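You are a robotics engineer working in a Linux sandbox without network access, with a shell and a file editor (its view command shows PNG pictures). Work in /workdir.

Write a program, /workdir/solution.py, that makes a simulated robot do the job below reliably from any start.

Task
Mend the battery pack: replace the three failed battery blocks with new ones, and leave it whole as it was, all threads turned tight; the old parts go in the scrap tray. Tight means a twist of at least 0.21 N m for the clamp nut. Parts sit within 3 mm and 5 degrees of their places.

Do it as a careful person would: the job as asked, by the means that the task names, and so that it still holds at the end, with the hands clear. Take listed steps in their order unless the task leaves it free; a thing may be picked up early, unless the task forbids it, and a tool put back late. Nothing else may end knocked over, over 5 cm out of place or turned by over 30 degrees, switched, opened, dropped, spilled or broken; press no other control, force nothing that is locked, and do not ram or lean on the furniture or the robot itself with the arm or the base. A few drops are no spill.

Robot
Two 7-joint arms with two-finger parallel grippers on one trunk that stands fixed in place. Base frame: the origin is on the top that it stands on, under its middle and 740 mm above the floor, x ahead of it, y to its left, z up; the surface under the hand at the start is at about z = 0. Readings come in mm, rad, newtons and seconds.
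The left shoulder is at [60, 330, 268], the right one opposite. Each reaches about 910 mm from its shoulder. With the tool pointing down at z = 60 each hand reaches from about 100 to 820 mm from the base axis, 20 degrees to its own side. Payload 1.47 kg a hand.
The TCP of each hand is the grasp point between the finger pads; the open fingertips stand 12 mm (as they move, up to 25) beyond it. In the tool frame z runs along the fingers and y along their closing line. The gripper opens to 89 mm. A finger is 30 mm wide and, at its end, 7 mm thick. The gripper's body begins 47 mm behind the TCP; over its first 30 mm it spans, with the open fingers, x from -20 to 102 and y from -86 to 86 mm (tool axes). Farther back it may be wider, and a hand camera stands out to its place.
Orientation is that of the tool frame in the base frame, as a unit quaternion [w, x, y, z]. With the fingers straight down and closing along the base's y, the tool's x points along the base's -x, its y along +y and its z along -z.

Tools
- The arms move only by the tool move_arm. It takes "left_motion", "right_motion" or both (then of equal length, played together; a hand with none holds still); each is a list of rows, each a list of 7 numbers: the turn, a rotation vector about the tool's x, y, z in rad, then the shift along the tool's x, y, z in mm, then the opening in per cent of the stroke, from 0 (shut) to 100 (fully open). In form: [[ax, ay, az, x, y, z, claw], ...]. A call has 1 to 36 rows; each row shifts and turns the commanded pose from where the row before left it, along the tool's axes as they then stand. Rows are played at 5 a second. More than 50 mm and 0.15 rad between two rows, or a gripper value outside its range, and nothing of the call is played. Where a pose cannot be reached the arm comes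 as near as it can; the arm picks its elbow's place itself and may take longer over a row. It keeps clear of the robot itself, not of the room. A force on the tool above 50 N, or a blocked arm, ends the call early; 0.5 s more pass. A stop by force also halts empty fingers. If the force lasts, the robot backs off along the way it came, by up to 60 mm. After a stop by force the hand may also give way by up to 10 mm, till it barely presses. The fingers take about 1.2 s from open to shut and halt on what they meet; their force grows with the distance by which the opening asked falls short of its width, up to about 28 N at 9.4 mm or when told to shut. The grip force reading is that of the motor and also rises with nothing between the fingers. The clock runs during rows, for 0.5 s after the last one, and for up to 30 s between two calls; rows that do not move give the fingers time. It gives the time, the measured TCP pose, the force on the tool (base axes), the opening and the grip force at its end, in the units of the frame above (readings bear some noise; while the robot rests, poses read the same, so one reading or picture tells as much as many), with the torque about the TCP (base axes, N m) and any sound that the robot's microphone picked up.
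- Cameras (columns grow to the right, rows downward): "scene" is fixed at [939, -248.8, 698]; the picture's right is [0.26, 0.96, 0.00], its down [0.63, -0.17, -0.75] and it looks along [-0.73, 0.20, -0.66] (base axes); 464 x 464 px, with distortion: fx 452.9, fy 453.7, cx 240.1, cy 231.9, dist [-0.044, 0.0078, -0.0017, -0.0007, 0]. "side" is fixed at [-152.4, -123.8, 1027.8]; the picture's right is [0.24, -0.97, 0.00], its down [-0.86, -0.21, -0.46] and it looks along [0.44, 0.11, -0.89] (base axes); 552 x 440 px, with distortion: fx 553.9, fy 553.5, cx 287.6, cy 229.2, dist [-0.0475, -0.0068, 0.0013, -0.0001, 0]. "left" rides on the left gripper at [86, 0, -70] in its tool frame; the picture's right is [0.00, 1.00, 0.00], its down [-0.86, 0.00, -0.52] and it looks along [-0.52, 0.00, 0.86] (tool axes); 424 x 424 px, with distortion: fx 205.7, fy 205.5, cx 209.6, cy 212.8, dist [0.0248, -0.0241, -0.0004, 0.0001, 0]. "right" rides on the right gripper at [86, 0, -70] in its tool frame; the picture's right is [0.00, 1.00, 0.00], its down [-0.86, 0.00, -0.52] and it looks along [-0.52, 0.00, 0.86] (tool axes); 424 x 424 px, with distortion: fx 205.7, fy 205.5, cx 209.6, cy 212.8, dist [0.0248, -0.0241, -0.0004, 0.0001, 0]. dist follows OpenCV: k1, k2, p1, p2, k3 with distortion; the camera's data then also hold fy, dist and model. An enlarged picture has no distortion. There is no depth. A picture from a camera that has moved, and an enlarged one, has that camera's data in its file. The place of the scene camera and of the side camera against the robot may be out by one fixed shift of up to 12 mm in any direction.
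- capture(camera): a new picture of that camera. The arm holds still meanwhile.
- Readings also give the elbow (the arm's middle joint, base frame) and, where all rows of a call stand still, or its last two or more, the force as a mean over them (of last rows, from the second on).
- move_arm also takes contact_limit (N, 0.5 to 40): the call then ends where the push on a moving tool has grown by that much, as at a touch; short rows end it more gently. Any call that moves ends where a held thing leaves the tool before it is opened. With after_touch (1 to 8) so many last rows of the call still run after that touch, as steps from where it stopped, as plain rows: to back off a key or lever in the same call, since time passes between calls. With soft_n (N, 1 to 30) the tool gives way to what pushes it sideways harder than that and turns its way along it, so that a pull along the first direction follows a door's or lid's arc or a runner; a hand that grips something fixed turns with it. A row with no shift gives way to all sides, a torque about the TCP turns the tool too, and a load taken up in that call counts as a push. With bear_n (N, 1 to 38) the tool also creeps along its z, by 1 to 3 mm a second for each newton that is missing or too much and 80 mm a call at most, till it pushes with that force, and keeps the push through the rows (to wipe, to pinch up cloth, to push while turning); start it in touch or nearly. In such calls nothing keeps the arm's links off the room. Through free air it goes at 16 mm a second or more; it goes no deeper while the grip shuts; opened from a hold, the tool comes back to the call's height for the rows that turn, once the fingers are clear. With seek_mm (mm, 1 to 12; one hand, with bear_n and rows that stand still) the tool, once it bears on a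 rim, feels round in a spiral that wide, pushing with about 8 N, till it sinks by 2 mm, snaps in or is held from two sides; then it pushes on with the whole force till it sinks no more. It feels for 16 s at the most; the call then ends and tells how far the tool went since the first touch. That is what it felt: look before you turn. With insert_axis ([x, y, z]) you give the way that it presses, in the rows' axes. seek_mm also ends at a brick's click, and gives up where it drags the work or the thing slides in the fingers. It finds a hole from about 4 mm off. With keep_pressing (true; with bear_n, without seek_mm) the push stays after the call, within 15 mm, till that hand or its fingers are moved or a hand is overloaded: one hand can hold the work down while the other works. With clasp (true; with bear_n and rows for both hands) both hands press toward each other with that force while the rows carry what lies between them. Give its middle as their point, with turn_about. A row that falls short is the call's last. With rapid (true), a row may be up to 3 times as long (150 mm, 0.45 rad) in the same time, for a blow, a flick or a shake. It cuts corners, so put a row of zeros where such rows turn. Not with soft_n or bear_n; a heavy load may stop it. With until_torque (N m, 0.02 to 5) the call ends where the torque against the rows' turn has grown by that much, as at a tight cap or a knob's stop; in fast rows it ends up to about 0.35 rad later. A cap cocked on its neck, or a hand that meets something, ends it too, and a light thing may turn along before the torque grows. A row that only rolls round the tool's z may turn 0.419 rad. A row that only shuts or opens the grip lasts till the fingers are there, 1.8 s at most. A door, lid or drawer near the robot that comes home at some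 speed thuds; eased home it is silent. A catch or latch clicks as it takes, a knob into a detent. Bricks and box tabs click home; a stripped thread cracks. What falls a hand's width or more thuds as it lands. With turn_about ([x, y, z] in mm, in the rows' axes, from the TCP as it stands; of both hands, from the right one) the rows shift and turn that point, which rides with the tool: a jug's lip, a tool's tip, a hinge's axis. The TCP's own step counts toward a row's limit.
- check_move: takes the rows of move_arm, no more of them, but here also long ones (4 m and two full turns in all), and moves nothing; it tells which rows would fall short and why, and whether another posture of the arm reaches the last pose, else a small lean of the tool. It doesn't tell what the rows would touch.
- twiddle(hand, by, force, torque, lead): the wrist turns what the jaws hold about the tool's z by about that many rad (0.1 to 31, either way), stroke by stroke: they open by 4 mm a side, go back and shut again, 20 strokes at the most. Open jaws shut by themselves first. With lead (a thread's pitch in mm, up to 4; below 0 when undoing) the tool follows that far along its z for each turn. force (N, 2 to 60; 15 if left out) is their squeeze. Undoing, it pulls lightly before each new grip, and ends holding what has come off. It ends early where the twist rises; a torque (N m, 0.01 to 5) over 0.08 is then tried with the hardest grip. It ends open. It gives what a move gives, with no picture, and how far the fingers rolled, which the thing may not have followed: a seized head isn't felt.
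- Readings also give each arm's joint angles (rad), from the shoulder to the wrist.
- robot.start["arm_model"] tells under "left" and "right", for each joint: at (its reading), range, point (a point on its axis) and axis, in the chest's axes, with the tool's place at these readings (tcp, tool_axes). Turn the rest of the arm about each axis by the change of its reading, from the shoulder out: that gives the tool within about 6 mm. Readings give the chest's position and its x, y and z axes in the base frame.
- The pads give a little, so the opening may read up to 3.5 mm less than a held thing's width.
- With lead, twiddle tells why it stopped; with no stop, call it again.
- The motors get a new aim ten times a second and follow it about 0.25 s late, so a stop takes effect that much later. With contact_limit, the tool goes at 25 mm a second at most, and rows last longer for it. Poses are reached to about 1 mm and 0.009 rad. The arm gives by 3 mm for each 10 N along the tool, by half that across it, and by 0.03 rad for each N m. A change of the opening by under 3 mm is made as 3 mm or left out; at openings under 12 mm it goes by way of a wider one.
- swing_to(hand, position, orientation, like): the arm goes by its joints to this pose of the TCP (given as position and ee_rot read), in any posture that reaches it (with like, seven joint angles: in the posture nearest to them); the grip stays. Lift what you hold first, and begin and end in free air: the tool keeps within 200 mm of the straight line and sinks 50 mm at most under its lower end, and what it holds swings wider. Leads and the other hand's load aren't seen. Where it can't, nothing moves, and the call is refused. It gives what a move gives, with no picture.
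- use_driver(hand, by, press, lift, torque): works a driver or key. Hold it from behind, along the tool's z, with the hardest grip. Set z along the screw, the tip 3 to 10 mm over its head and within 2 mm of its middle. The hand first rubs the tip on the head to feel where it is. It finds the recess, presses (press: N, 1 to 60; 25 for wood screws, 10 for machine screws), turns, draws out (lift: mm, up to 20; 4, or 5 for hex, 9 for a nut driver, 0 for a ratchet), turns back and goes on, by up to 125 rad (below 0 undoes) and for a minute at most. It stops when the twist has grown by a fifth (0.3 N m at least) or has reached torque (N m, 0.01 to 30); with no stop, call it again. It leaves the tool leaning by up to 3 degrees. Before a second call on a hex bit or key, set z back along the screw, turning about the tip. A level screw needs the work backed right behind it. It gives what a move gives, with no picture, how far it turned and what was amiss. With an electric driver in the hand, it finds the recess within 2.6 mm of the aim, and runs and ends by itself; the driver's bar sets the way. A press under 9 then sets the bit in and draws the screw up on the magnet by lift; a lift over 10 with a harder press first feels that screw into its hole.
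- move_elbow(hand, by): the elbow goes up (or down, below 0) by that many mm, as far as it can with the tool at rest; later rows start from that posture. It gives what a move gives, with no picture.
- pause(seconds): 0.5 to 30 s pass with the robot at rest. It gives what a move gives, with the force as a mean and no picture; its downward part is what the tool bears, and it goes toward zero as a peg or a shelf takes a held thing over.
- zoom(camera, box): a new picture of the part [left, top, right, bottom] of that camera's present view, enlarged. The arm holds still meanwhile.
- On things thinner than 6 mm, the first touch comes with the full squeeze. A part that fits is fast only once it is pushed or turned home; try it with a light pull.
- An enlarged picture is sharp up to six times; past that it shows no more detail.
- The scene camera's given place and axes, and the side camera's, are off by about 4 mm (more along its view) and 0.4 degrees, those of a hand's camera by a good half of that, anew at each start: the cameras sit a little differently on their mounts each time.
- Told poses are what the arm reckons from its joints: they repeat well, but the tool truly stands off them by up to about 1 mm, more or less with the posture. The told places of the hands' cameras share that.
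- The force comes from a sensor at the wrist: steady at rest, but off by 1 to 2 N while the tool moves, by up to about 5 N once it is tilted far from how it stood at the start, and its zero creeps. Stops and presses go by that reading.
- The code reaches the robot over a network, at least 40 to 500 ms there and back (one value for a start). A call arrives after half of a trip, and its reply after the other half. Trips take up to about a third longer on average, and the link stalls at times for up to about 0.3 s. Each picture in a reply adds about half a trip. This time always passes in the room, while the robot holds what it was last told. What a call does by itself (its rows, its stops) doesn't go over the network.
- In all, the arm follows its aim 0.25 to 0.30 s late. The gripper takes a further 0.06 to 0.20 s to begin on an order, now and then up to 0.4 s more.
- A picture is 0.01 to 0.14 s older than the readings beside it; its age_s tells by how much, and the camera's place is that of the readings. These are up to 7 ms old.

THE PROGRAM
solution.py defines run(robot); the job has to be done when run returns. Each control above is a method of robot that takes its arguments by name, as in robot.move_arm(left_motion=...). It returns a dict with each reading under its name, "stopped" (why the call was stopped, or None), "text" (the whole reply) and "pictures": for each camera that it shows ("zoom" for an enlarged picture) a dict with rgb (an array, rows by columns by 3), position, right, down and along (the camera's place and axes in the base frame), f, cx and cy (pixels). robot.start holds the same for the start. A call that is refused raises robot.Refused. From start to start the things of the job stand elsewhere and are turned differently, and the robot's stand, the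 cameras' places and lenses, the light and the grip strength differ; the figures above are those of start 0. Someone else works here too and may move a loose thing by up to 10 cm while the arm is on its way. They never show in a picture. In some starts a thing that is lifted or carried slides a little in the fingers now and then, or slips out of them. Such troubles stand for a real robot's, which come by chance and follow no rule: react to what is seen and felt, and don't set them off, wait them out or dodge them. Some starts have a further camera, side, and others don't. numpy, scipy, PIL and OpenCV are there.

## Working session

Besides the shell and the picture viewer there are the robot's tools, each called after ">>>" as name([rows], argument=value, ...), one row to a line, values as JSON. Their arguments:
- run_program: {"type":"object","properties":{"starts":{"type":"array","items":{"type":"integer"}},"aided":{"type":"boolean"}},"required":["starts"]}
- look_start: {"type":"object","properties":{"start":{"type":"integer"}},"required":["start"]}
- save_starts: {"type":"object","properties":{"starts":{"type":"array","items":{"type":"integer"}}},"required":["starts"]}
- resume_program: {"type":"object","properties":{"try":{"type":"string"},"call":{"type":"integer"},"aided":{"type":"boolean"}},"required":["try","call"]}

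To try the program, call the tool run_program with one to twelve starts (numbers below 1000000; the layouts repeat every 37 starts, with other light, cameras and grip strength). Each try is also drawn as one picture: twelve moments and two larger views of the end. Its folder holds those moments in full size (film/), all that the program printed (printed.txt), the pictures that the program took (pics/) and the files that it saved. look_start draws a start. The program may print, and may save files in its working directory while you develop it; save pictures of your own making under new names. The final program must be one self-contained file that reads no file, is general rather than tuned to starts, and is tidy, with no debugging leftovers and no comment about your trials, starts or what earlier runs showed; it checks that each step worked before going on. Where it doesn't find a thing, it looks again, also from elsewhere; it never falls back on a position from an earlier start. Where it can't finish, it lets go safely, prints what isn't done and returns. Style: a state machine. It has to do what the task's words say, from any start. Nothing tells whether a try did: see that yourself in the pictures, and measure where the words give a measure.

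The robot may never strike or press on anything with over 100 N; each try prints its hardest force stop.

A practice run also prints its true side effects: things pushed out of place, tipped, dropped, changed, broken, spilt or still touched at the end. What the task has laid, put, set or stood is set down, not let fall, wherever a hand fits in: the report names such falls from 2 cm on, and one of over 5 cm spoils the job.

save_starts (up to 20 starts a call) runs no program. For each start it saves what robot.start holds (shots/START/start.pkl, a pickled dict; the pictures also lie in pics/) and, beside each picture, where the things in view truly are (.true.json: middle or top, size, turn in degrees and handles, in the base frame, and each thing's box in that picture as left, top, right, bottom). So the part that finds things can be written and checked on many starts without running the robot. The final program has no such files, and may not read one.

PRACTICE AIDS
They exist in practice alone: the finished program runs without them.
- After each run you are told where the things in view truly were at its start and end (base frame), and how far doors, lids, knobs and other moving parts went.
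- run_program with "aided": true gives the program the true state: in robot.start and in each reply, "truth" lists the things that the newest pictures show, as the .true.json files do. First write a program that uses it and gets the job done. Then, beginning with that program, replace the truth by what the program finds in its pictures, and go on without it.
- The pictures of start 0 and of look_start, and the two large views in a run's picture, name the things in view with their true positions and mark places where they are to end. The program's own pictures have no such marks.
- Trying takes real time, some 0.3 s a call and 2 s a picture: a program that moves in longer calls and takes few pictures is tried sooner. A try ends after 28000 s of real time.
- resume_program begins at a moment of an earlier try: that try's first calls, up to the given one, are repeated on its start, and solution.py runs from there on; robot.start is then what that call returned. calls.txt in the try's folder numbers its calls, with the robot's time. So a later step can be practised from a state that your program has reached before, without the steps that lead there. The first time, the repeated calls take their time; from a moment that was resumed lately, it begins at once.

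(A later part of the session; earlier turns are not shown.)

```bash
cd /workdir; cat dev/harness.py; cat dev/x4.py; sed -n 150,215p old/src_v1/f_job.py; ls runs | tail -5; cat dev/fv.py
```

```text
# ======== dev harness (not part of the final program)
import pickle, os, sys, time, traceback
np.set_printoptions(precision=2, suppress=True, linewidth=220)
LOG = open('log.txt', 'w')
def log(*a): print(*a, file=LOG, flush=True)
MODELS = {k: v for k, v in globals().items() if isinstance(v, Model)}
def mname(m): return next((k for k, v in MODELS.items() if v is m), 'JOINED')
TRUE_NAME = {'NEW_BLOCK': 'battery block', 'FAILED_BLOCK': 'failed battery block', 'RED_BAR': 'red bus bar', 'BLACK_BAR': 'black bus bar',
             'CLAMP_BAR': 'clamp bar', 'NUT': 'clamp nut', 'TRAY': 'scrap tray', 'GAUGE': 'clamp bar'}
class D: calls = CALL0; truth = None; pic = 0; clock = 0.0; job = None; last = {}; t0 = time.process_time()
def yawp(T): return np.r_[T[:3, 3], heading(T)]
def who(k):
    names = []
    f = sys._getframe(k)
    while f is not None and len(names) < 2:
        if not f.f_code.co_name.startswith('<') and f.f_code.co_name not in ('g', 'w'): names.append(f.f_code.co_name)
        f = f.f_back
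    return '/'.join(names[::-1])
class Proxy:
    def __init__(s, r): s.r = r; s.start = r.start; s.Refused = r.Refused
    def __getattr__(s, name):
        f = getattr(s.r, name)
        def call(**kw):
            D.calls += 1
            cpu = time.process_time() - D.t0
            if cpu > 2.5: log(f'   CPU {cpu:.1f}')
            try: r = f(**kw)
            except Exception as e: log('REFUSED', name, e); raise
            finally: D.t0 = time.process_time()
            if r.get('truth') is not None and name in ('capture', 'zoom'): D.truth = r['truth']
            if name == 'move_arm':
                h = 'left' if 'left_motion' in kw else 'right'; rows = np.array(kw[h + '_motion']); D.clock = r['clock']; D.last = r
                ex = [l.replace('the force on the tool changed by as much as was asked; the commanded pose now lies on the row\'s line, as far along as the tool got', 'touch')[:170] for l in r['text'].split('\n') if not l.startswith(('left_', 'right_', 'chest', 'clock', 'stops so')) and 'joints allow' not in l]
                q = r[h + '_ee_rot']; R = Rotation.from_quat([*q[1:], q[0]]).as_matrix(); o = {k: v for k, v in kw.items() if 'motion' not in k}
                log(f"{D.calls} {r['clock']:.1f} {h[0]} {who(3)} n{len(rows)} {list(o.values()) or ''} p{r[h+'_position']} y{np.degrees(np.arctan2(-R[0,1],R[1,1])):.1f} j{np.degrees(r[h+'_joint angles'][6]):.0f}",
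                    f"F{np.round(r.get(h+'_mean force', r[h+'_ft_force']),1)} T{r[h+'_ft_torque'][2]} w{r[h+'_width']}", *ex)
            elif name == 'check_move' and 'fall short' in r['text']: log(D.calls, 'check', r['text'][:200])
            return r
        return call
def true_of(model, T):
    n = TRUE_NAME.get(mname(model))
    c = apply(T, (0, 0, 80) if model is GAUGE else model.centre)
    ts = [t for t in D.truth or [] if t['name'] == n and 'centre' in t]
    if not ts: return ''
    t = min(ts, key=lambda t: np.linalg.norm(np.array(t['centre']) - c))
    e = c - t['centre']; yw = t['yaw'] + (90 if 'block' in n or model is GAUGE or model is TRAY else 0)
    return f"err{e} dyaw{0 if model is NUT else wrap(heading(T) - yw, 360 if model is NEW_BLOCK else 180):.1f} tilt{t.get('tilt')}"
_View = View.__init__
def view_init(s, picture, mount=np.eye(4), cover=()):
    _View(s, picture, mount, cover); D.pic += 1; s.n = D.pic
    p = {k: v for k, v in picture.items() if k != 'rgb'}; p['png'] = cv2.imencode('.png', picture['rgb'])[1]
    os.makedirs('v', exist_ok=True)
    a = D.job.arm if D.job else None
    s.saved = dict(pic=p, mount=mount, cover=list(cover), truth=D.truth, tool=a and a.pose, width=a and a.width, side=a and a.side)
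    pickle.dump(s.saved, open(f'v/{D.pic:03d}.pkl', 'wb'))
View.__init__ = view_init
_expect = View.expect
def expect(s, things, table):
    s.saved.update(things=[(mname(m), T) for m, T in things], table=table); pickle.dump(s.saved, open(f'v/{s.n:03d}.pkl', 'wb'))
    return _expect(s, things, table)
View.expect = expect
FITS = []
def keep(**k): FITS.append(k); pickle.dump(FITS, open('fits.pkl', 'wb'))
_fit = fit
def fit(views, model, T, spread, *a, **k):
    r = _fit(views, model, T, spread, *a, **k)
    log(f"   FIT {who(2)} v{views[0].n} {mname(model)} q{r[2]:.2f} d{untwist(inv(T) @ r[0])}", true_of(model, r[0]), f"mount{untwist(r[1])}" if model is GAUGE else '')
    keep(who=who(2), views=[v.n for v in views], model=mname(model), prior=T, spread=spread, args=a, result=r[0], q=r[2])
    return r
_detect = detect
def detect(views, model, *a, **k):
    r = _detect(views, model, *a, **k)
    log(f"   DETECT v{views[0].n} {mname(model)}", [(round(float(s), 2), *np.round(yawp(T)[[0, 1, 3]]).astype(int).tolist()) for s, T in r[:5]])
    return r
_likeness = likeness
def likeness(views, model, T):
    r = _likeness(views, model, T)
    log(f"   LIKE {who(2)} v{[v.n for v in views]} {mname(model)} at{apply(T, model.centre)} tilt{tilt(T):.0f} match{r[0]:.2f} gain{r[1]:.2f}", true_of(model, T))
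    keep(who=who(2), views=[v.n for v in views], model=mname(model), result=T, q=r[0])
    return r
def after(cls, name, note):
    f = getattr(cls, name)
    def w(*a, **k):
        r = f(*a, **k); log('   ' + name.upper(), note(r, *a)); return r
    setattr(cls, name, w)
after(Job, 'settle', lambda r, s, part, T: f'{part.name} {part.place} {yawp(part.pose)} tilt {tilt(T):.0f} {true_of(part.model, T)}')
after(Job, 'shift', lambda r, s, part, T: f'{part.name} {untwist(inv(part.pose) @ T @ part.pose)}')
after(Bench, 'chart', lambda r, s, *a: f'top {s.top.ravel()} leaflet {[yawp(T) for m, T in s.fixtures[3:]]}')
after(Job, 'make_room', lambda r, s, *a: [(p.name, p.arm.side, np.round(yawp(p.spot)).tolist()) for p in s.parts if p.spot is not None])
after(Hands, 'bring_over', lambda r, s, *a: f'{yawp(r)} tilt {tilt(r):.0f}')
after(Hands, 'probe', lambda r, *a: f'{r:.1f}')
_close_in = Hands.close_in
def close_in(s, part):
    g = s.arm.grip; T = part.pose @ g.pose
    log(f"   GRIP {s.arm.side} {part.name} {part.place} cost{g.cost:.0f} width{g.width:.1f} open{s.arm.opening} steps{g.rests[0][0]} tool{yawp(T)} lean{180 - tilt(T):.0f} wind{s.arm.winding(T):.0f}")
    return _close_in(s, part)
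Hands.close_in = close_in
CLASSES = (Job, Arm, Part, Bench, View, Grip)
class P(pickle.Pickler):
    def persistent_id(s, o):
        if isinstance(o, Proxy): return 'robot'
        if isinstance(o, Model): return mname(o)
        if isinstance(o, type) and o in CLASSES: return o.__name__
class U(pickle.Unpickler):
    def persistent_load(s, k): return D.robot if k == 'robot' else globals()[k]
def wrap_state(name):
    f = getattr(Job, name)
    def g(s, subject):
        if sys._getframe(1).f_code.co_name == 'run':
            log(f"=== {name} {getattr(subject, 'name', getattr(subject, 'side', ''))} call {D.calls} t {D.clock:.0f}")
            P(open(f'state_{D.calls}.pkl', 'wb')).dump(s)
            if STOP and name in STOP: raise KeyboardInterrupt
        try: return f(s, subject)
        except Trouble as e: log('!!! TROUBLE', name, e); raise
    setattr(Job, name, g)
for st in State:
    if st.name not in ('FINISH', 'DONE'): wrap_state(st.name.lower())
def run(robot):
    D.robot = Proxy(robot); D.truth = robot.start.get('truth')
    D.job = job = U(open(RESUME, 'rb')).load() if RESUME else Job(D.robot)
    try:
        if 'experiment' in globals(): experiment(job)
        else: job.run(robot.Refused)
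    except KeyboardInterrupt: print('stopped')
    except Exception: log(traceback.format_exc()); print(traceback.format_exc()[-600:])
    print(f'clock {D.clock:.0f} calls {D.calls}')
def experiment(job):
    arm = job.arm = job.arms[1]
    job.use(arm)
    G = pose(365, 0, 150, -90) @ DOWN
    job.travel(raised(G, 30))
    def rep(tag):
        e = untwist(inv(arm.aim) @ arm.pose); log('ERR', tag, e)
    for rnd, (dx, dy, dyaw) in enumerate(((0, 0, 0), (0, 0, 0), (0.5, 0, 0), (0, 0.5, 0.25), (0, 0, -0.25))):
        T = G @ pose(dx, dy, 0, dyaw)
        arm.play(arm.line(raised(T, 30))); rep(f'{rnd} top')
        arm.play(arm.line(raised(T, 8), 8)); rep(f'{rnd} 8')
        for z in (6, 4, 2, 0):
            arm.play(arm.line(raised(T, z), 1)); rep(f'{rnd} {z}')
    for k in range(3):
        arm.play([arm.aim] * 3); rep('still')
    for k in range(6):
        e = untwist(inv(G) @ arm.pose); log('OFF', e)
        arm.play([arm.aim @ twist(-e)]); rep('corr')
        """Counts the part between the fingers as held. They centre it and square it up."""
        arm = self.arm
        held = inv(arm.pose) @ part.pose
        turn = wrap(heading(arm.pose) - heading(part.pose), 180 if part.model.period == 360 else 360)
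        arm.load, arm.held, part.place = part, pose(y=-held[1, 3]) @ held @ pose(yaw=turn), 'hand'

    def pick(self, part, arms, suits=lambda arm, grip: True):
        """Takes a part up. If it lies so that it cannot be held as needed, it is first moved to a better spot."""
        for _ in range(3):
            good = self.reach_for(part, arms, suits)
            self.grip(part)
            self.take_up(part)
            self.rise()
            if good:
                return
            self.put_aside()
        raise Trouble(f'the {part.name} cannot be held as needed')

    def measure_load(self):
        """Sees how the load sits in the fingers, in which it may have slid or tipped."""
        arm = self.arm
        model, pads = arm.load.model, pose(z=arm.load.model.grasp.height - 15)
        view = arm.look(apply(arm.pose @ arm.held, corners(model)), hide_load=False)
        model = model._replace(marks=placed(model.marks, inv(pads)))
        fits = [fit([view], model, raised(arm.pose @ arm.held @ pads, -drop), IN_HAND, (4, 2, 1, 1))
                for drop in (0, 4, 8, 12)]
        T, _, quality = fits[np.argmax([result[2] - 0.02 * k for k, result in enumerate(fits)])]
        if quality > GOOD_FIT:
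            arm.held = inv(arm.pose) @ T @ inv(pads)

    # -- placing

    def let_go(self, place, height, opening):
        arm, part = self.arm, self.arm.load
        arm.load, part.place, part.pose = None, place, levelled(arm.pose @ arm.held, height)
        arm.set_fingers(opening)

    def bring_over(self, spots):
        """Carries the load over the first of the spots that the arm gets to, and gives that spot."""
        for spot in islice(spots, 30):
            if self.can_go(spot @ inv(self.arm.held)):
                self.approach(spot @ inv(self.arm.held))
                return spot
        raise Trouble(f'there is no room for the {self.arm.load.name}')

    def set_down(self, spot, place):
        """Stands the load on a spot that the hand is over, and checks that it stays there."""
        part = self.arm.load
        self.measure_load()
        if not self.descend(spot @ inv(self.arm.held), 4, overshoot=6):
            self.bench.bare[np.linalg.norm(self.bench.floor - spot[:3, 3], axis=-1) < 40] = 0
            raise Trouble(f'the {part.name} met something on its way down')
        self.let_go(place, spot[2, 3], part.model.grasp.opening)
        self.rise()
        if not self.sight(part):
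            self.look_round(part)

    def put_aside(self):
        arm, part = self.arm, self.arm.load
        spot = self.bring_over(spot for _, spot in self.bench.free_spots(arm, part, inv(arm.held)))
        part.spot = None
        self.set_down(spot, 'table')

    def insert(self, goal, slack, holds=lambda: True):
        """Brings the load down into its seat, trying round it while it does not go in."""
        for x, y, yaw in NUDGES:
018_start3
019_start3
020_start3
021_start1
022_start1
"""offline: reload views / fits of a run"""
import sys,pickle,glob
sys.path.insert(0,'/workdir'); sys.path.insert(0,'/workdir/dev')
from viz import *
def view(run,n):
    d=pickle.load(open(f'/workdir/runs/{run}/v/{n:03d}.pkl','rb')); p=dict(d['pic']); p['rgb']=cv2.imdecode(p['png'],1)
    v=View(p,d['mount'],d['cover']); v.d=d; return v
def fits(run): return pickle.load(open(f'/workdir/runs/{run}/fits.pkl','rb'))
def show(v,model,T,s=2,span=1):
    im=draw(v,[],s); e=find_edges(v,v.camera,model,T,span)
    px=v.project(apply(T,e[:,:3]))[0]; size=np.linalg.norm(e[:,5:7],axis=1); miss=((px-e[:,3:5])*e[:,5:7]).sum(1)
    ok=(e[:,7]>0)&(abs(miss)<0.5+0.6*size)
    for p,o in zip(px,ok): cv2.circle(im,tuple((((p+0.5)*s-0.5)*16).astype(int)),20,(255,255,0) if o else (255,0,255),-1,cv2.LINE_AA,4)
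    return im
if __name__=='__main__':
    ims=[];lab=[]
    for a in sys.argv[3:]:
        run,ns=a.split(':')
        for n in map(int,ns.split(',')):
            v=view(run,n); F=[f for f in fits(run) if f['views']==[n]]
            if F:
                f=F[0]; ims.append(show(v,globals()[f['model']],f['result'],float(sys.argv[2]))); lab.append(f"{run} v{n} q{f['q']:.2f}")
            else: ims.append(draw(v,[],float(sys.argv[2]))); lab.append(f'{run} v{n}')
    mont(ims,'/workdir/tmp/m.png',int(sys.argv[1]),1,lab)
```

```bash
cd /workdir; grep -E '===|TROUBLE|heard|SETTLE|SHIFT|PROBE' runs/021_start1/log.txt | cut -c1-200 | head -120
```

```text
=== survey  call 0 t 0
=== calibrate left call 4 t 4
=== calibrate right call 15 t 30
=== read_blocks  call 26 t 54
=== make_room  call 28 t 58
=== undo_nut clamp nut call 28 t 58
=== put_aside clamp nut call 68 t 142
=== undo_nut clamp nut call 74 t 155
=== put_aside clamp nut call 121 t 250
=== lift_bar clamp bar call 127 t 260
=== put_aside clamp bar call 136 t 277
=== lift_bar red bus bar call 142 t 286
149 296.6 r run/lift_bar n4  p[403.4, 40.5, 116.4] y-89.8 j-37 F[-0.1  0.3 -1.4] T-0.01 w16.0 heard: pop
=== put_aside red bus bar call 150 t 298
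=== lift_bar black bus bar call 156 t 308
165 325.2 l run/lift_bar n4  p[326.9, 41.4, 116.1] y-90.3 j139 F[ 0.4 -0.1 -1.6] T0.01 w16.0 heard: pop
=== put_aside black bus bar call 166 t 326
=== scrap_block failed block call 173 t 339
   SHIFT scrap tray [-0.14  1.14  0.    0.    0.    0.27]
=== scrap_block failed block call 189 t 371
   SHIFT scrap tray [-1.42 -0.31  0.    0.    0.   -0.57]
=== scrap_block failed block call 204 t 394
   SHIFT scrap tray [ 5.26 -1.95  0.    0.    0.   -0.62]
=== fit_block new block call 218 t 420
=== fit_block new block call 234 t 446
=== fit_block new block call 248 t 473
!!! TROUBLE fit_block the new block does not stand right in the pack
=== recover  call 276 t 520
=== search pack call 277 t 521
   SHIFT pack [-0.2   0.25  0.    0.    0.    0.41]
=== search new block call 301 t 548
   SETTLE new block astray [373.19 146.45  14.91  -0.52] tilt 11 err[ 0.67  1.1  -0.75] dyaw-0.5 tilt11
=== fit_block new block call 325 t 574
=== fit_bar red bus bar call 338 t 596
356 629.0 r snaps/bear n6 [36] p[402.7, 43.0, 97.7] y-89.7 j-29 F[ -8.7 -12.4  27.8] T-0.16 w16.0 heard: snap
=== fit_bar black bus bar call 358 t 632
375 660.9 l snaps/bear n6 [30] p[326.4, 40.5, 100.2] y-90.0 j160 F[-9.  11.3 28.2] T0.04 w16.0 heard: snap
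=== fit_bar clamp bar call 377 t 665
   PROBE 9.7
!!! TROUBLE fit_bar the clamp bar does not lie flat
=== recover  call 406 t 710
=== search pack call 407 t 711
   SHIFT pack [ 0.25 -0.05  0.    0.    0.   -0.26]
=== search clamp bar call 432 t 743
   SETTLE clamp bar astray [363.45  40.76  77.87 -89.98] tilt 9 err[-0.28  1.19  0.73] dyaw-1.0 tilt10
=== fit_bar clamp bar call 456 t 768
   PROBE -0.8
=== start_nut clamp nut call 482 t 811
=== start_nut clamp nut call 521 t 888
=== tighten_nut clamp nut call 560 t 961
=== tighten_nut clamp nut call 582 t 1004
=== tighten_nut clamp nut call 605 t 1054
```

```bash
cd /workdir; awk '/=== fit_block new block call 218/,/=== search pack call 277/' runs/021_start1/log.txt | cut -c1-210
```

```text
=== fit_block new block call 218 t 420
219 422.8 r travel/fly n11  p[330.0, -500.6, 380.0] y152.3 j-1 F[0.3 0.2 0.1] T-0.01 w30.4
   GRIP left new block table cost0 width25.0 open45 steps0 tool[325.   475.    61.5  -92.62] lean0 wind239
221 425.4 l travel/fly n9  p[324.1, 473.6, 103.2] y-92.8 j88 F[-0.3  0.1 -0.3] T0.0 w45.2
   FIT close_in/sight v35 NEW_BLOCK q0.98 d[ 0.74 -1.27  0.    0.   -0.    2.02] err[ 0.31 -0.32  0.  ] dyaw-0.6 tilt0 
223 426.5 l advance/fly n1  p[325.9, 475.5, 102.8] y-90.5 j90 F[ 0.  -0.1 -0.2] T-0.01 w45.2
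224 428.8 l advance/feel n6 [4] p[325.7, 475.7, 61.5] y-90.6 j89 F[-0.4 -0.1 -0.1] T0.0 w45.2
   FIT close_in/sight v36 NEW_BLOCK q0.98 d[-0.63 -0.09  0.   -0.   -0.    0.04] err[ 0.38 -0.95  0.  ] dyaw-0.6 tilt0 
226 430.3 l squeeze/set_fingers n1  p[325.9, 475.6, 61.4] y-90.6 j89 F[-0.2 -0.3  0.1] T0.01 w24.8
227 432.6 l rise/fly n8  p[325.2, 475.3, 157.4] y-90.6 j89 F[ 0.1  0.3 -3.6] T0.0 w24.8
228 436.9 l travel/fly n16  p[363.6, -65.1, 151.1] y179.5 j47 F[-0.1  0.1 -3.6] T-0.01 w24.8
229 437.7 l advance/fly n1  p[363.9, -64.6, 151.3] y179.7 j47 F[ 0.   0.1 -3.7] T-0.01 w24.8
230 442.1 l advance/feel n12 [4] p[364.1, -64.7, 67.4] y179.7 j41 F[ 0.8 -0.5 -2.9] T0.02 w24.8 stopped in row 12 (left hand): touch
231 443.1 l advance/feel n1 [4] p[364.1, -64.7, 67.4] y179.7 j41 F[ 0.1 -0.2 -2.8] T0.01 w24.8 stopped in row 1 (left hand): touch
232 444.5 l let_go/set_fingers n1  p[364.1, -64.7, 67.4] y179.7 j41 F[-0.3  0.  -0.5] T-0.01 w28.4
233 446.1 l rise/fly n5  p[364.2, -64.4, 122.1] y179.7 j45 F[-0.1 -0.3 -0.2] T-0.01 w28.4
   FIT fit_block/sight v37 NEW_BLOCK q0.99 d[ 0.2   0.14  0.    0.   -0.   -0.43] err[-0.11  0.44  0.  ] dyaw-0.8 tilt0 
=== fit_block new block call 234 t 446
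   GRIP left new block table cost0 width25.0 open45 steps0 tool[272.5  280.    61.5  -97.85] lean0 wind275
236 449.8 l travel/fly n12  p[271.2, 280.2, 102.9] y-97.7 j116 F[-0.2  0.  -0.1] T-0.01 w44.5
   FIT close_in/sight v38 NEW_BLOCK q0.98 d[-2.13  2.39  0.   -0.    0.    2.97] err[ 0.16 -0.22  0.  ] dyaw0.1 tilt0 
238 450.7 l advance/fly n1  p[274.9, 281.4, 103.5] y-94.9 j118 F[-0.6  0.2 -0.1] T0.01 w44.5
239 453.0 l advance/feel n6 [4] p[274.7, 281.8, 61.8] y-94.8 j118 F[-0.3 -0.1 -0.4] T0.0 w44.5
   FIT close_in/sight v39 NEW_BLOCK q0.95 d[-0.09 -0.07  0.   -0.   -0.    0.  ] err[ 0.09 -0.12  0.  ] dyaw0.1 tilt0 
241 454.6 l squeeze/set_fingers n1  p[274.8, 281.8, 61.7] y-94.6 j118 F[-0.2 -0.  -0.3] T0.02 w24.8
242 456.9 l rise/fly n8  p[274.5, 281.7, 157.5] y-94.8 j118 F[ 0.  -0.1 -3.7] T-0.01 w24.8
243 465.0 l travel/fly n36  p[364.7, 61.2, 151.6] y-0.3 j-96 F[-0.1  0.  -3.5] T-0.01 w24.8
244 469.2 l advance/feel n12 [4] p[364.7, 61.3, 72.1] y-0.3 j-93 F[-0.3  0.2 -2.7] T0.02 w24.8 stopped in row 12 (left hand): touch
245 470.2 l advance/feel n2 [4] p[364.5, 61.3, 72.1] y-0.3 j-93 F[-0.6  0.2 -2.4] T0.01 w24.8 stopped in row 2 (left hand): touch
246 471.6 l let_go/set_fingers n1  p[364.8, 60.9, 72.2] y-0.3 j-93 F[-0.2  0.2 -0.6] T0.0 w28.4
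247 472.8 l rise/fly n3  p[365.0, 60.8, 108.8] y-0.3 j-95 F[ 0.  -0.1  0.1] T-0.01 w28.4
   FIT fit_block/sight v40 NEW_BLOCK q0.99 d[ 0.92 -0.05  0.   -0.   -0.   -0.33] err[0.13 0.12 0.  ] dyaw-0.7 tilt0 
=== fit_block new block call 248 t 473
   GRIP left new block table cost0 width25.0 open45 steps0 tool[417.5  280.    61.5   57.18] lean0 wind65
250 476.1 l travel/fly n10  p[417.5, 279.6, 103.3] y57.2 j-69 F[-0.1  0.  -0.1] T-0.01 w44.5
   FIT close_in/sight v41 NEW_BLOCK q0.98 d[-3.02  0.69  0.    0.    0.    3.33] err[0.71 0.16 0.  ] dyaw-0.5 tilt0 
252 477.1 l advance/fly n1  p[419.8, 282.3, 103.1] y60.4 j-67 F[ 0.  -0.1  0. ] T-0.01 w44.5
253 479.4 l advance/feel n6 [4] p[419.5, 282.1, 61.0] y60.4 j-65 F[0.1 0.  0.1] T-0.01 w44.5
   FIT close_in/sight v42 NEW_BLOCK q0.98 d[-0.52 -0.07  0.    0.    0.    0.03] err[0.91 0.65 0.  ] dyaw-0.5 tilt0 
255 480.9 l squeeze/set_fingers n1  p[419.4, 282.2, 61.1] y60.4 j-65 F[-0.2  0.1  0.2] T-0.01 w25.2
256 483.2 l rise/fly n8  p[420.5, 282.1, 150.5] y60.4 j-69 F[-0.1  0.1 -3.8] T-0.01 w24.8
257 487.4 l travel/fly n17  p[366.9, 145.3, 151.3] y179.5 j50 F[-0.3  0.3 -3.7] T-0.01 w24.8
258 491.0 l advance/feel n12 [4] p[365.9, 145.8, 84.1] y179.5 j44 F[-0.6  0.3 -2.9] T0.0 w24.8 stopped in row 10 (left hand): touch
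259 492.1 l advance/feel n3 [9] p[366.0, 145.3, 84.1] y179.5 j44 F[-1.8  0.3 -1.6] T0.04 w24.8 stopped in row 2 (left hand): touch
260 493.9 l rise/fly n6  p[366.5, 145.3, 156.5] y179.5 j50 F[-0.2  0.1 -3.5] T-0.01 w24.8
261 495.0 l travel/fly n2  p[367.8, 145.2, 150.8] y179.5 j49 F[-0.2  0.2 -3.6] T-0.01 w24.8
262 498.8 l advance/feel n12 [4] p[368.6, 145.2, 84.1] y179.5 j43 F[-0.1  0.3 -3.6] T-0.01 w24.8 stopped in row 11 (left hand): touch
263 499.8 l advance/feel n3 [9] p[368.9, 144.8, 83.0] y179.5 j43 F[-0.1  0.1 -3.6] T-0.01 w24.8 stopped in row 2 (left hand): touch
264 501.7 l rise/fly n6  p[368.3, 146.1, 156.4] y179.5 j49 F[-0.2  0.  -3.7] T-0.01 w24.8
265 502.8 l travel/fly n2  p[365.6, 145.1, 151.4] y179.5 j49 F[ 0.  -0.1 -3.4] T0.0 w24.8
266 506.5 l advance/feel n12 [4] p[365.4, 145.3, 85.3] y179.5 j44 F[-0.3  0.  -3.7] T0.01 w24.8 stopped in row 11 (left hand): touch
267 507.6 l advance/feel n3 [9] p[365.7, 144.9, 81.6] y179.5 j43 F[-0.1  0.2 -3.2] T0.0 w24.8 stopped in row 2 (left hand): touch
268 509.5 l rise/fly n6  p[365.6, 145.5, 153.9] y179.5 j49 F[-0.1  0.2 -3.9] T-0.01 w24.8
269 510.6 l travel/fly n2  p[366.4, 145.9, 151.2] y179.5 j49 F[ 0.   0.2 -3.8] T-0.01 w24.8
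270 514.1 l advance/feel n12 [4] p[366.8, 145.9, 88.2] y179.5 j44 F[ 0.4 -0.4 -3. ] T0.02 w24.8 stopped in row 10 (left hand): touch
271 515.5 l advance/feel n4 [9] p[366.8, 145.8, 79.9] y179.9 j43 F[ 0.  -2.2 -4.4] T0.09 w24.8 stopped in row 3 (left hand): touch
272 516.3 l advance/fly n1  p[367.0, 145.1, 79.7] y179.5 j43 F[-0.4 -0.6 -3.8] T0.04 w24.8
273 517.3 l advance/feel n3 [4] p[366.8, 145.3, 79.1] y179.5 j43 F[-0.4 -0.7 -3.5] T0.04 w24.8 stopped in row 2 (left hand): touch
274 518.7 l let_go/set_fingers n1  p[366.8, 145.4, 79.0] y179.5 j43 F[-0.3  0.1 -0.8] T-0.01 w28.4
275 520.1 l rise/fly n4  p[366.7, 144.8, 121.4] y179.5 j47 F[-0.1  0.3 -0.4] T-0.01 w28.4
   FIT fit_block/sight v43 NEW_BLOCK q0.08 d[ 1.35  0.93 -0.   -0.    0.    1.24] err[ 1.73  1.1  -9.  ] dyaw0.8 tilt11 
   FIT fit_block/sight v43 NEW_BLOCK q0.31 d[-3.4  -1.57  0.   -0.   -0.   -0.  ] err[-14.49  -0.84  -9.  ] dyaw-0.7 tilt11 
   LIKE fit_block/sight v[43] NEW_BLOCK at[366.38 145.18  39.  ] tilt0 match0.48 gain0.35 err[ 0.38  0.18 -9.  ] dyaw-0.5 tilt11
!!! TROUBLE fit_block the new block does not stand right in the pack
=== recover  call 276 t 520
277 521.2 l recover/set_fingers n1  p[366.5, 145.3, 121.1] y179.5 j47 F[-0.2  0.2 -0.1] T-0.01 w28.4
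=== search pack call 277 t 521
```

```bash
cd /workdir; awk '/=== fit_bar red bus bar call 338/,/=== search pack call 407/' runs/021_start1/log.txt | cut -c1-180; awk '/=== tighten_nut clamp nut call 560/,/=== xx/' runs/021_start1/log.txt | cut -c1-180
```

```text
=== fit_bar red bus bar call 338 t 596
339 600.0 l travel/fly n16  p[329.7, 500.6, 380.0] y-116.7 j83 F[ 0.2 -0.1  0.2] T-0.01 w28.4
   GRIP right red bus bar table cost0 width16.0 open36 steps0 tool[175.05  65.27  28.5  -90.12] lean0 wind164
341 606.6 r travel/fly n25  p[175.1, 124.0, 107.5] y-90.2 j-3 F[0.5 0.2 0. ] T0.0 w35.6
   FIT close_in/sight v63 RED_BAR q0.72 d[ 0.25  0.19 -0.    0.   -0.    0.04] err[-0.14  0.51 -0.  ] dyaw-0.1 tilt0 
343 608.8 r travel/fly n3  p[174.4, 66.7, 106.9] y-90.2 j-16 F[0.2 0.1 0.2] T-0.01 w35.6
344 609.6 r advance/fly n1  p[174.5, 66.7, 106.9] y-90.2 j-16 F[0.1 0.3 0.3] T-0.01 w35.6
345 612.1 r advance/feel n6 [4] p[173.9, 66.1, 60.7] y-90.0 j-5 F[0.2 0.  0.2] T-0.01 w35.6
   FIT close_in/sight v64 RED_BAR q0.87 d[-0.01 -0.01 -0.67 -0.   -0.    0.06] err[-0.13  0.5  -0.67] dyaw-0.0 tilt0 
347 614.2 r advance/feel n4 [4] p[174.2, 66.1, 28.9] y-90.2 j2 F[0.2 0.2 0.5] T0.0 w35.6
   FIT close_in/sight v65 RED_BAR q0.49 d[-0.08  0.16  0.26 -0.   -0.    0.01] err[-0.29  0.43  0.26] dyaw-0.0 tilt0 
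349 616.2 r squeeze/set_fingers n1  p[173.9, 66.1, 29.0] y-90.0 j2 F[0.2 0.1 0.6] T-0.01 w16.0
350 618.4 r rise/fly n8  p[174.4, 65.8, 125.0] y-90.2 j-19 F[ 0.2  0.2 -0.6] T0.0 w16.0
351 620.5 r travel/fly n7  p[402.5, 43.1, 137.3] y-89.4 j-32 F[ 0.2  0.3 -0.6] T-0.01 w16.0
352 621.3 r advance/fly n1  p[402.1, 42.9, 137.4] y-89.5 j-32 F[ 0.2 -0.1 -0.7] T-0.01 w16.0
353 623.4 r advance/feel n6 [4] p[402.9, 41.9, 109.3] y-89.6 j-30 F[-0.2 -1.6 -0.1] T-0.06 w16.0 stopped in row 6 (right hand): touch
354 625.3 r snaps/bear n6 [24] p[402.8, 41.9, 109.1] y-89.6 j-30 F[ -6.4 -10.8  19.8] T-0.09 w16.0
355 627.1 r snaps/bear n6 [30] p[402.9, 41.9, 108.9] y-89.7 j-30 F[ -9.1 -14.2  28.2] T-0.11 w16.0
356 629.0 r snaps/bear n6 [36] p[402.7, 43.0, 97.7] y-89.7 j-29 F[ -8.7 -12.4  27.8] T-0.16 w16.0 heard: snap
357 630.6 r let_go/set_fingers n1  p[402.5, 42.6, 97.7] y-89.7 j-29 F[ 0.1 -0.5  0.6] T0.0 w36.4
358 631.8 r rise/fly n3  p[402.3, 42.3, 111.8] y-89.2 j-31 F[ 0.4 -0.1  0. ] T-0.01 w36.4
=== fit_bar black bus bar call 358 t 632
359 636.9 r travel/fly n21  p[327.3, -501.3, 378.8] y-168.9 j-44 F[0.4 0.  0. ] T-0.02 w36.4
   GRIP left black bus bar table cost0 width16.0 open36 steps0 tool[ 439.47  465.81   28.5  -120.55] lean0 wind220
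361 639.8 l travel/fly n11  p[469.0, 516.4, 106.3] y-120.7 j83 F[-0.1  0.  -0.1] T-0.01 w35.6
   FIT close_in/sight v66 BLACK_BAR q0.52 d[-0.09 -0.39 -0.   -0.    0.   -0.08] err[-0.24  0.53 -0.  ] dyaw-0.6 tilt0 
363 641.0 l travel/fly n2  p[438.8, 465.1, 106.6] y-120.8 j89 F[-0.1  0.3 -0.5] T-0.01 w35.6
364 641.8 l advance/fly n1  p[439.2, 465.3, 106.5] y-120.8 j89 F[-0.1  0.4 -0.5] T-0.01 w35.6
365 644.3 l advance/feel n6 [4] p[439.5, 465.2, 60.6] y-120.8 j90 F[ 0.   0.3 -0.1] T0.0 w35.6
   FIT close_in/sight v67 BLACK_BAR q0.84 d[ 0.01  0.25 -0.73  0.   -0.    0.2 ] err[-0.45  0.66 -0.73] dyaw-0.4 tilt0 
367 645.2 l advance/fly n1  p[439.4, 465.3, 60.5] y-120.3 j91 F[-0.2  0.6  0.2] T0.0 w35.6
368 647.3 l advance/feel n4 [4] p[439.1, 465.6, 28.5] y-120.3 j92 F[-0.5  0.6 -0.5] T-0.01 w35.6
   FIT close_in/sight v68 BLACK_BAR q0.85 d[ 0.02 -0.55 -0.87  0.   -0.    0.09] err[ 0.03  0.4  -0.87] dyaw-0.3 tilt0 
370 648.8 l squeeze/set_fingers n1  p[439.3, 465.9, 28.3] y-120.3 j92 F[-0.1  0.2 -0.2] T-0.01 w16.0
371 651.1 l rise/fly n8  p[438.8, 465.3, 124.4] y-120.3 j89 F[-0.1  0.3 -1.1] T-0.01 w16.0
372 655.0 l travel/fly n12  p[326.3, 41.1, 135.3] y-90.0 j167 F[ 0.   0.2 -1.5] T0.0 w16.0
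373 657.3 l advance/feel n6 [4] p[326.4, 41.1, 101.6] y-89.8 j161 F[ 0.1 -0.3 -1.3] T0.01 w16.0 stopped in row 6 (left hand): touch
374 659.1 l snaps/bear n6 [24] p[327.0, 40.3, 101.2] y-90.0 j160 F[-6.   7.9 20.7] T0.04 w16.0
375 660.9 l snaps/bear n6 [30] p[326.4, 40.5, 100.2] y-90.0 j160 F[-9.  11.3 28.2] T0.04 w16.0 heard: snap
376 663.6 l let_go/set_fingers n1  p[325.6, 39.7, 100.2] y-90.0 j160 F[ 0.1  0.2 -0.2] T-0.01 w36.4
377 664.8 l rise/fly n3  p[326.6, 40.7, 120.8] y-89.5 j158 F[-0.1  0.1 -0.2] T-0.01 w36.4
=== fit_bar clamp bar call 377 t 665
378 669.9 l travel/fly n18  p[331.1, 498.1, 380.6] y-28.0 j157 F[ 0.1  0.2 -0.4] T-0.01 w36.4
   GRIP right clamp bar table cost0 width12.0 open32 steps0 tool[244.34  34.87  35.   -90.03] lean0 wind153
380 675.8 r travel/fly n22  p[244.6, 97.7, 106.2] y-90.1 j-5 F[0.1 0.  0.2] T0.0 w32.4
   FIT close_in/sight v69 CLAMP_BAR q0.87 d[ 0.1   0.04 -0.    0.   -0.    0.03] err[-0.71  0.97 -0.  ] dyaw0.0 tilt0 
382 678.3 r travel/fly n3  p[244.0, 36.1, 107.3] y-89.6 j-31 F[0.  0.2 0.1] T-0.01 w32.4
383 679.1 r advance/fly n1  p[244.0, 36.0, 107.2] y-90.2 j-30 F[-0.1  0.1  0.2] T0.0 w32.4
384 681.3 r advance/feel n6 [4] p[244.0, 35.4, 66.6] y-89.9 j-11 F[0.3 0.1 0.2] T0.01 w32.4
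   FIT close_in/sight v70 CLAMP_BAR q0.88 d[ 0.   -0.   -0.34 -0.   -0.   -0.05] err[-0.7   0.97 -0.34] dyaw-0.0 tilt0 
386 683.4 r advance/feel n4 [4] p[244.2, 35.3, 34.5] y-89.9 j-4 F[-0.1  0.5  0.6] T0.0 w32.4
   FIT close_in/sight v71 CLAMP_BAR q0.82 d[ 0.   -0.29 -0.53  0.   -0.    0.01] err[-0.42  0.97 -0.53] dyaw-0.0 tilt0 
388 685.0 r squeeze/set_fingers n1  p[244.2, 35.3, 34.6] y-89.9 j-4 F[-0.1  0.3  0.5] T-0.01 w12.1
389 687.2 r rise/fly n8  p[243.7, 35.0, 124.0] y-89.9 j-38 F[ 0.   0.1 -0.9] T0.0 w12.1
390 688.9 r travel/fly n5  p[363.6, 41.2, 143.5] y-89.2 j-25 F[-0.5  0.2 -0.8] T-0.01 w12.1
391 690.9 r advance/feel n6 [4] p[364.2, 42.2, 119.9] y-89.2 j-23 F[ 0.2  0.2 -0.9] T-0.01 w12.1 stopped in row 5 (right hand): touch
392 692.0 r advance/feel n3 [9] p[364.1, 41.4, 117.2] y-89.3 j-23 F[ 0.1  0.2 -1. ] T0.0 w12.1 stopped in row 2 (right hand): touch
393 693.3 r rise/fly n3  p[363.3, 41.5, 148.1] y-89.3 j-26 F[-0.1  0.3 -0.8] T-0.01 w12.1
394 694.3 r travel/fly n2  p[363.9, 42.9, 144.8] y-89.2 j-25 F[ 0.5  0.1 -0.9] T0.01 w12.1
395 696.4 r advance/feel n6 [4] p[363.8, 41.9, 116.8] y-89.2 j-23 F[ 0.1  0.5 -0.9] T0.01 w12.1 stopped in row 5 (right hand): touch
396 697.5 r advance/feel n3 [9] p[363.9, 41.9, 116.7] y-89.2 j-23 F[-0.1 -0.5 -0.7] T-0.02 w12.1 stopped in row 2 (right hand): touch
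397 698.7 r rise/fly n3  p[363.3, 42.7, 146.0] y-89.2 j-26 F[-0.2  0.6 -0.9] T0.0 w12.1
398 699.8 r travel/fly n2  p[363.6, 39.7, 144.6] y-89.3 j-26 F[-0.1  0.2 -0.8] T0.0 w12.1
399 702.0 r advance/feel n6 [4] p[363.9, 40.5, 114.9] y-89.3 j-23 F[ 0.2  0.1 -1.1] T0.0 w12.1 stopped in row 5 (right hand): touch
400 703.2 r let_go/set_fingers n1  p[363.8, 40.5, 114.9] y-89.2 j-23 F[ 0.2 -0.1 -0.2] T0.0 w23.2
401 704.2 r rise/fly n2  p[363.3, 39.6, 132.6] y-89.3 j-25 F[0.  0.3 0.1] T0.0 w23.2
402 705.7 r probe/set_fingers n1  p[363.4, 39.8, 132.3] y-89.5 j-25 F[0.1 0.3 0. ] T0.0 w0.0
403 706.7 r travel/fly n2  p[363.7, 40.5, 134.4] y-89.5 j-25 F[0.2 0.3 0.3] T0.0 w0.0
404 708.0 r advance/feel n3 [4] p[364.5, 41.0, 126.8] y-89.5 j-24 F[0.1 0.6 0.9] T0.0 w0.0 stopped in row 3 (right hand): touch
405 709.1 r advance/feel n2 [9] p[365.6, 40.7, 126.7] y-89.5 j-24 F[ 0.  -0.1  1.9] T0.0 w0.0 stopped in row 2 (right hand): touch
406 710.0 r rise/fly n1  p[364.0, 39.8, 131.7] y-89.5 j-25 F[0.4 0.2 0.2] T0.01 w0.0
   PROBE 9.7
!!! TROUBLE fit_bar the clamp bar does not lie flat
=== recover  call 406 t 710
407 710.8 r recover/set_fingers n1  p[364.3, 40.6, 132.4] y-89.5 j-25 F[0.2 0.3 0.3] T0.01 w0.0
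=== search pack call 407 t 711
=== tighten_nut clamp nut call 560 t 961
   GRIP left clamp nut pack cost0 width27.5 open47.5 steps0 tool[363.87 180.45 115.31  -0.  ] lean0 wind26
562 962.9 l travel/fly n4  p[364.1, 179.9, 138.2] y-0.3 j-103 F[ 0.3  0.3 -0.2] T-0.01 w48.1
   FIT close_in/sight v97 NUT q0.67 d[ 0.12 -0.02  0.    0.   -0.    0.21] err[-0.01  0.43 -0.69] dyaw0.0 tilt0 
564 964.0 l advance/fly n1  p[364.0, 179.8, 138.3] y0.2 j-103 F[ 0.2  0.1 -0.1] T-0.01 w48.1
565 965.5 l advance/feel n3 [4] p[363.4, 180.0, 114.7] y0.2 j-102 F[ 0.1  0.2 -0.4] T-0.01 w48.1
566 968.6 l stroke/spin n11  p[363.2, 179.8, 114.5] y-112.4 j122 F[ 0.3  0.6 -0.4] T0.0 w48.1
567 970.2 l squeeze/set_fingers n1  p[363.7, 179.5, 114.6] y-112.4 j122 F[ 1.6 -0.  -0.3] T0.0 w26.8
568 975.4 l stroke/spin n23 [0.3] p[364.5, 179.7, 113.8] y-20.0 j-122 F[ 4.3  1.1 -0.5] T0.02 w26.8
569 977.0 l stroke/set_fingers n1  p[364.6, 179.7, 113.7] y-20.2 j-122 F[ 0.2  0.6 -0.4] T-0.01 w36.7
570 980.0 l stroke/spin n12  p[363.8, 179.5, 114.2] y-112.8 j122 F[ 0.7  0.  -0.4] T-0.01 w36.7
571 981.4 l squeeze/set_fingers n1  p[363.8, 179.4, 114.1] y-112.8 j122 F[ 0.7 -0.3 -0.3] T0.01 w27.2
572 986.6 l stroke/spin n23 [0.3] p[364.5, 179.8, 113.5] y-19.8 j-121 F[ 3.6 -0.8 -0.4] T-0.02 w27.2
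573 987.9 l stroke/set_fingers n1  p[363.3, 179.7, 114.4] y-19.8 j-121 F[ 1.3  0.3 -1.4] T-0.01 w36.7
574 990.9 l stroke/spin n12  p[363.7, 179.7, 113.7] y-113.4 j122 F[ 0.4  0.4 -0.3] T-0.02 w36.7
575 992.1 l squeeze/set_fingers n1  p[364.1, 179.7, 114.8] y-113.5 j122 F[ 0.9  0.2 -0.3] T0.01 w27.5
576 995.4 l stroke/spin n23 [0.3] p[364.1, 179.9, 114.2] y122.9 j13 F[ 0.2  0.5 -0.4] T-0.13 w27.2 stopped in row 12 (left hand): the torque grew by the amount asked; the commanded
577 996.4 l stroke/set_fingers n1  p[364.2, 179.8, 114.2] y123.0 j13 F[ 0.4  0.2 -0.6] T-0.01 w36.0
578 998.3 l stroke/spin n6  p[364.3, 180.0, 114.5] y-105.1 j129 F[ 0.4  0.5 -0.3] T-0.02 w36.0
579 999.5 l squeeze/set_fingers n1  p[364.1, 180.0, 114.4] y-105.1 j129 F[-0.   0.5 -0.1] T0.0 w27.5
580 1001.4 l stroke/spin n36 [0.3] p[364.1, 179.8, 114.1] y-114.4 j120 F[0.7 0.9 0.1] T-0.14 w26.8 stopped in row 5 (left hand): the torque grew by the amount asked; the commanded 
581 1002.6 l tighten_nut/set_fingers n1  p[364.1, 179.8, 114.0] y-113.8 j121 F[ 0.5  0.7 -0.2] T-0.02 w40.0
582 1003.8 l rise/fly n3  p[364.0, 179.9, 144.3] y-113.8 j121 F[ 0.5  0.5 -0.4] T-0.01 w40.0
=== tighten_nut clamp nut call 582 t 1004
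583 1008.3 l travel/fly n14  p[327.5, 499.8, 380.0] y-55.5 j136 F[ 0.3  0.3 -0.4] T-0.01 w40.0
   GRIP right clamp nut pack cost0 width27.5 open47.5 steps0 tool[364.23 -99.77 115.48  90.  ] lean0 wind307
585 1012.5 r travel/fly n17  p[364.5, -99.9, 138.7] y90.1 j94 F[0.  0.2 0.4] T0.0 w48.1
   FIT close_in/sight v98 NUT q0.67 d[-1.3   0.54 -0.   -0.   -0.    1.13] err[-1.08  0.77 -0.52] dyaw0.0 tilt0 
587 1013.6 r advance/fly n1  p[363.2, -100.2, 138.6] y91.1 j93 F[ 0.  -0.1  0.4] T-0.01 w48.1
588 1015.2 r advance/feel n3 [4] p[362.9, -99.6, 114.8] y91.0 j93 F[-0.2 -0.1  0.5] T-0.01 w48.1
589 1018.0 r stroke/spin n11  p[363.4, -99.6, 114.8] y-30.2 j-120 F[ 0.  -0.1  0.4] T-0.01 w48.1
590 1019.4 r squeeze/set_fingers n1  p[363.4, -99.7, 114.9] y-30.7 j-120 F[-0.4 -0.4  0.8] T-0.03 w27.2
591 1024.8 r stroke/spin n23 [0.3] p[363.7, -100.6, 113.8] y64.7 j116 F[ 5.4 -1.8  0.9] T0.03 w27.2
592 1026.0 r stroke/set_fingers n1  p[363.6, -99.0, 114.6] y65.0 j116 F[ 0.9 -0.8  0.1] T0.0 w36.0
593 1029.0 r stroke/spin n12  p[363.5, -99.4, 114.7] y-33.9 j-116 F[ 0.  -0.2  0.5] T-0.01 w36.0
594 1030.4 r squeeze/set_fingers n1  p[363.2, -99.5, 115.0] y-34.0 j-116 F[-0.4 -0.7  0.9] T-0.01 w28.1
595 1035.8 r stroke/spin n22 [0.3] p[363.6, -100.4, 114.1] y64.7 j116 F[ 0.9 -3.5  1.1] T0.04 w28.1
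596 1036.8 r stroke/set_fingers n1  p[363.4, -99.1, 115.0] y64.6 j117 F[ 0.5 -0.6  0.4] T0.0 w36.4
597 1039.8 r stroke/spin n12  p[363.2, -99.5, 114.4] y-33.4 j-116 F[-0.1 -0.4  0.5] T-0.01 w36.4
598 1041.0 r squeeze/set_fingers n1  p[363.0, -99.5, 114.3] y-33.9 j-116 F[-0.5 -0.4  0.8] T0.06 w27.5
599 1046.0 r stroke/spin n22 [0.3] p[363.7, -99.8, 114.1] y-146.8 j-9 F[1.2 0.5 0.4] T-0.21 w26.8 stopped in row 11 (right hand): the torque grew by the amount asked; the commanded
600 1047.0 r stroke/set_fingers n1  p[363.7, -99.8, 114.1] y-146.5 j-9 F[-0.3  0.1  0.3] T0.0 w36.7
601 1048.9 r stroke/spin n6  p[364.4, -100.1, 113.9] y-10.0 j-138 F[-0.2 -0.2  0.4] T-0.01 w36.7
602 1050.3 r squeeze/set_fingers n1  p[364.5, -100.2, 113.9] y-10.1 j-138 F[-0.1 -0.3  0.7] T0.0 w28.1
603 1051.4 r stroke/spin n36 [0.3] p[364.5, -100.3, 113.9] y-13.9 j-135 F[0.1 0.3 0.6] T-0.24 w28.1 stopped in row 3 (right hand): the torque grew by the amount asked; the commande
604 1052.6 r tighten_nut/set_fingers n1  p[364.5, -100.3, 113.9] y-13.2 j-136 F[-0.1  0.   0.5] T-0.01 w39.6
605 1053.9 r rise/fly n3  p[364.3, -100.1, 143.9] y-13.2 j-138 F[-0.3  0.4  0.7] T-0.01 w39.6
=== tighten_nut clamp nut call 605 t 1054
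606 1058.4 r travel/fly n17  p[333.9, -500.6, 381.9] y-91.8 j-121 F[0.  0.  0.6] T-0.01 w39.6
   GRIP left clamp nut pack cost0 width27.5 open47.5 steps0 tool[ 363.99  180.43  112.99 -179.79] lean0 wind206
608 1063.7 l travel/fly n23  p[363.1, 181.3, 135.9] y-179.5 j72 F[ 0.4  0.3 -0.8] T0.0 w48.1
   FIT close_in/sight v99 NUT q0.69 d[ 0.13 -0.37  0.    0.    0.   -0.16] err[ 0.11  0.06 -1.01] dyaw0.0 tilt0 
610 1065.6 l advance/fly n1  p[363.9, 181.4, 136.6] y-179.4 j72 F[ 0.4  0.3 -0.5] T0.0 w48.1
611 1067.2 l advance/feel n3 [4] p[363.6, 180.6, 112.9] y-179.9 j73 F[ 0.5  0.5 -0.6] T0.01 w48.1
612 1068.6 l stroke/spin n4  p[364.1, 181.0, 112.9] y-107.2 j139 F[ 0.5  0.8 -1. ] T0.0 w48.1
613 1070.0 l squeeze/set_fingers n1  p[364.4, 181.2, 112.7] y-107.4 j139 F[ 2.   0.7 -0.6] T0.04 w27.5
614 1071.0 l stroke/spin n24 [0.3] p[364.2, 180.5, 112.8] y-115.0 j132 F[ 1.4 -1.9 -0.7] T-0.25 w27.2 stopped in row 3 (left hand): the torque grew by the amount asked; the command
615 1072.2 l tighten_nut/set_fingers n1  p[364.8, 181.1, 112.7] y-114.5 j133 F[ 0.7 -0.2 -0.6] T0.0 w40.0
616 1073.5 l rise/fly n3  p[364.1, 181.8, 142.5] y-114.5 j131 F[ 0.9  0.4 -0.7] T-0.02 w40.0
617 1074.3 l recover/set_fingers n1  p[364.0, 181.5, 142.6] y-114.5 j131 F[ 0.7  0.3 -0.5] T-0.01 w40.0
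618 1077.8 l travel/fly n14  p[325.6, 500.9, 379.8] y-56.1 j143 F[ 0.5  0.9 -0.2] T-0.01 w40.0
```

```bash
cd /workdir; ls runs/021_start1 | head -30; cat runs/021_start1/printed.txt | tail -30; cat runs/021_start1/*.txt | grep -iE 'nut|twist|tight' | grep -v '^[0-9]' | head -20; ls start0 start0/pics
```

```text
calls.txt
film
film.png
fits.pkl
log.txt
pics
printed.txt
solution.py
state_0.pkl
state_121.pkl
state_127.pkl
state_136.pkl
state_142.pkl
state_15.pkl
state_150.pkl
state_156.pkl
state_166.pkl
state_173.pkl
state_189.pkl
state_204.pkl
state_218.pkl
state_234.pkl
state_248.pkl
state_26.pkl
state_276.pkl
state_277.pkl
state_28.pkl
state_301.pkl
state_325.pkl
state_338.pkl
FIT_BLOCK: the new block does not stand right in the pack
FIT_BAR: the clamp bar does not lie flat
The pack is mended.
clock 1078 calls 618
   MAKE_ROOM [('clamp bar', 'right', [245.0, 30.0, 0.0, 90.0]), ('red bus bar', 'right', [180.0, 60.0, 0.0, 90.0]), ('black bus bar', 'left', [440.0, 465.0, 0.0, -120.0]), ('clamp nut', 'right', [445.0, -470.0, 0.0, -60.0]), ('clamp nut', 'left', [535.0, 275.0, 0.0, 15.0])]
=== undo_nut clamp nut call 28 t 58
   GRIP right clamp nut pack cost0 width27.5 open47.5 steps0 tool[364.46 -99.44 113.5  179.97] lean0 wind217
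   FIT close_in/sight v16 NUT q0.75 d[-0.63 -0.54 -0.   -0.   -0.   -0.04] err[-1.17  0.02 -0.5 ] dyaw0.0 tilt0 
=== put_aside clamp nut call 68 t 142
   FIT set_down/sight v17 NUT q0.81 d[ 0.96 -0.22  0.    0.    0.    0.42] err[-0.15  1.41  0.  ] dyaw0.0 tilt0 
=== undo_nut clamp nut call 74 t 155
   GRIP left clamp nut pack cost0 width27.5 open47.5 steps0 tool[364.61 180.56 113.5  179.97] lean0 wind206
   FIT close_in/sight v18 NUT q0.70 d[-0.45 -0.31 -0.   -0.   -0.   -0.13] err[-0.84  0.25 -0.5 ] dyaw0.0 tilt0 
=== put_aside clamp nut call 121 t 250
   FIT set_down/sight v19 NUT q0.85 d[ 0.2  -0.21  0.    0.    0.   -0.46] err[-0.04 -0.06  0.  ] dyaw0.0 tilt0 
   LIKE search/check_others v[44, 45, 46, 47] NUT at[529.96 268.94  15.  ] tilt0 match0.85 gain-0.04 err[-0.04 -0.06  0.  ] dyaw0.0 tilt0
   LIKE search/check_others v[52, 53, 54, 55] NUT at[529.96 268.94  15.  ] tilt0 match0.90 gain-0.05 err[-0.04 -0.06  0.  ] dyaw0.0 tilt0
   LIKE search/check_others v[72, 73, 74, 75] NUT at[529.96 268.94  15.  ] tilt0 match0.74 gain-0.10 err[-0.04 -0.06  0.  ] dyaw0.0 tilt0
   LIKE search/check_others v[80, 81, 82, 83] NUT at[529.96 268.94  15.  ] tilt0 match0.75 gain-0.09 err[-0.04 -0.06  0.  ] dyaw0.0 tilt0
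=== start_nut clamp nut call 482 t 811
   GRIP right clamp nut table cost0 width27.5 open47.5 steps0 tool[ 443.85 -468.59   38.     30.32] lean0 wind310
   FIT close_in/sight v91 NUT q0.86 d[ 0.25  0.74  0.   -0.   -0.    0.3 ] err[-0.91  1.25  0.  ] dyaw0.0 tilt0 
   FIT close_in/sight v92 NUT q0.81 d[-0.36  0.41  0.   -0.   -0.    0.25] err[-1.08  0.74  0.  ] dyaw0.0 tilt0 
   FIT close_in/sight v93 NUT q0.71 d[ 0.19 -0.76 -0.    0.    0.    0.72] err[-0.52  1.29 -0.  ] dyaw0.0 tilt0 
start0:
pics

start0/pics:
000_left.json
000_left.png
000_right.json
000_right.png
000_scene.json
000_scene.png
000_side.json
000_side.png
```

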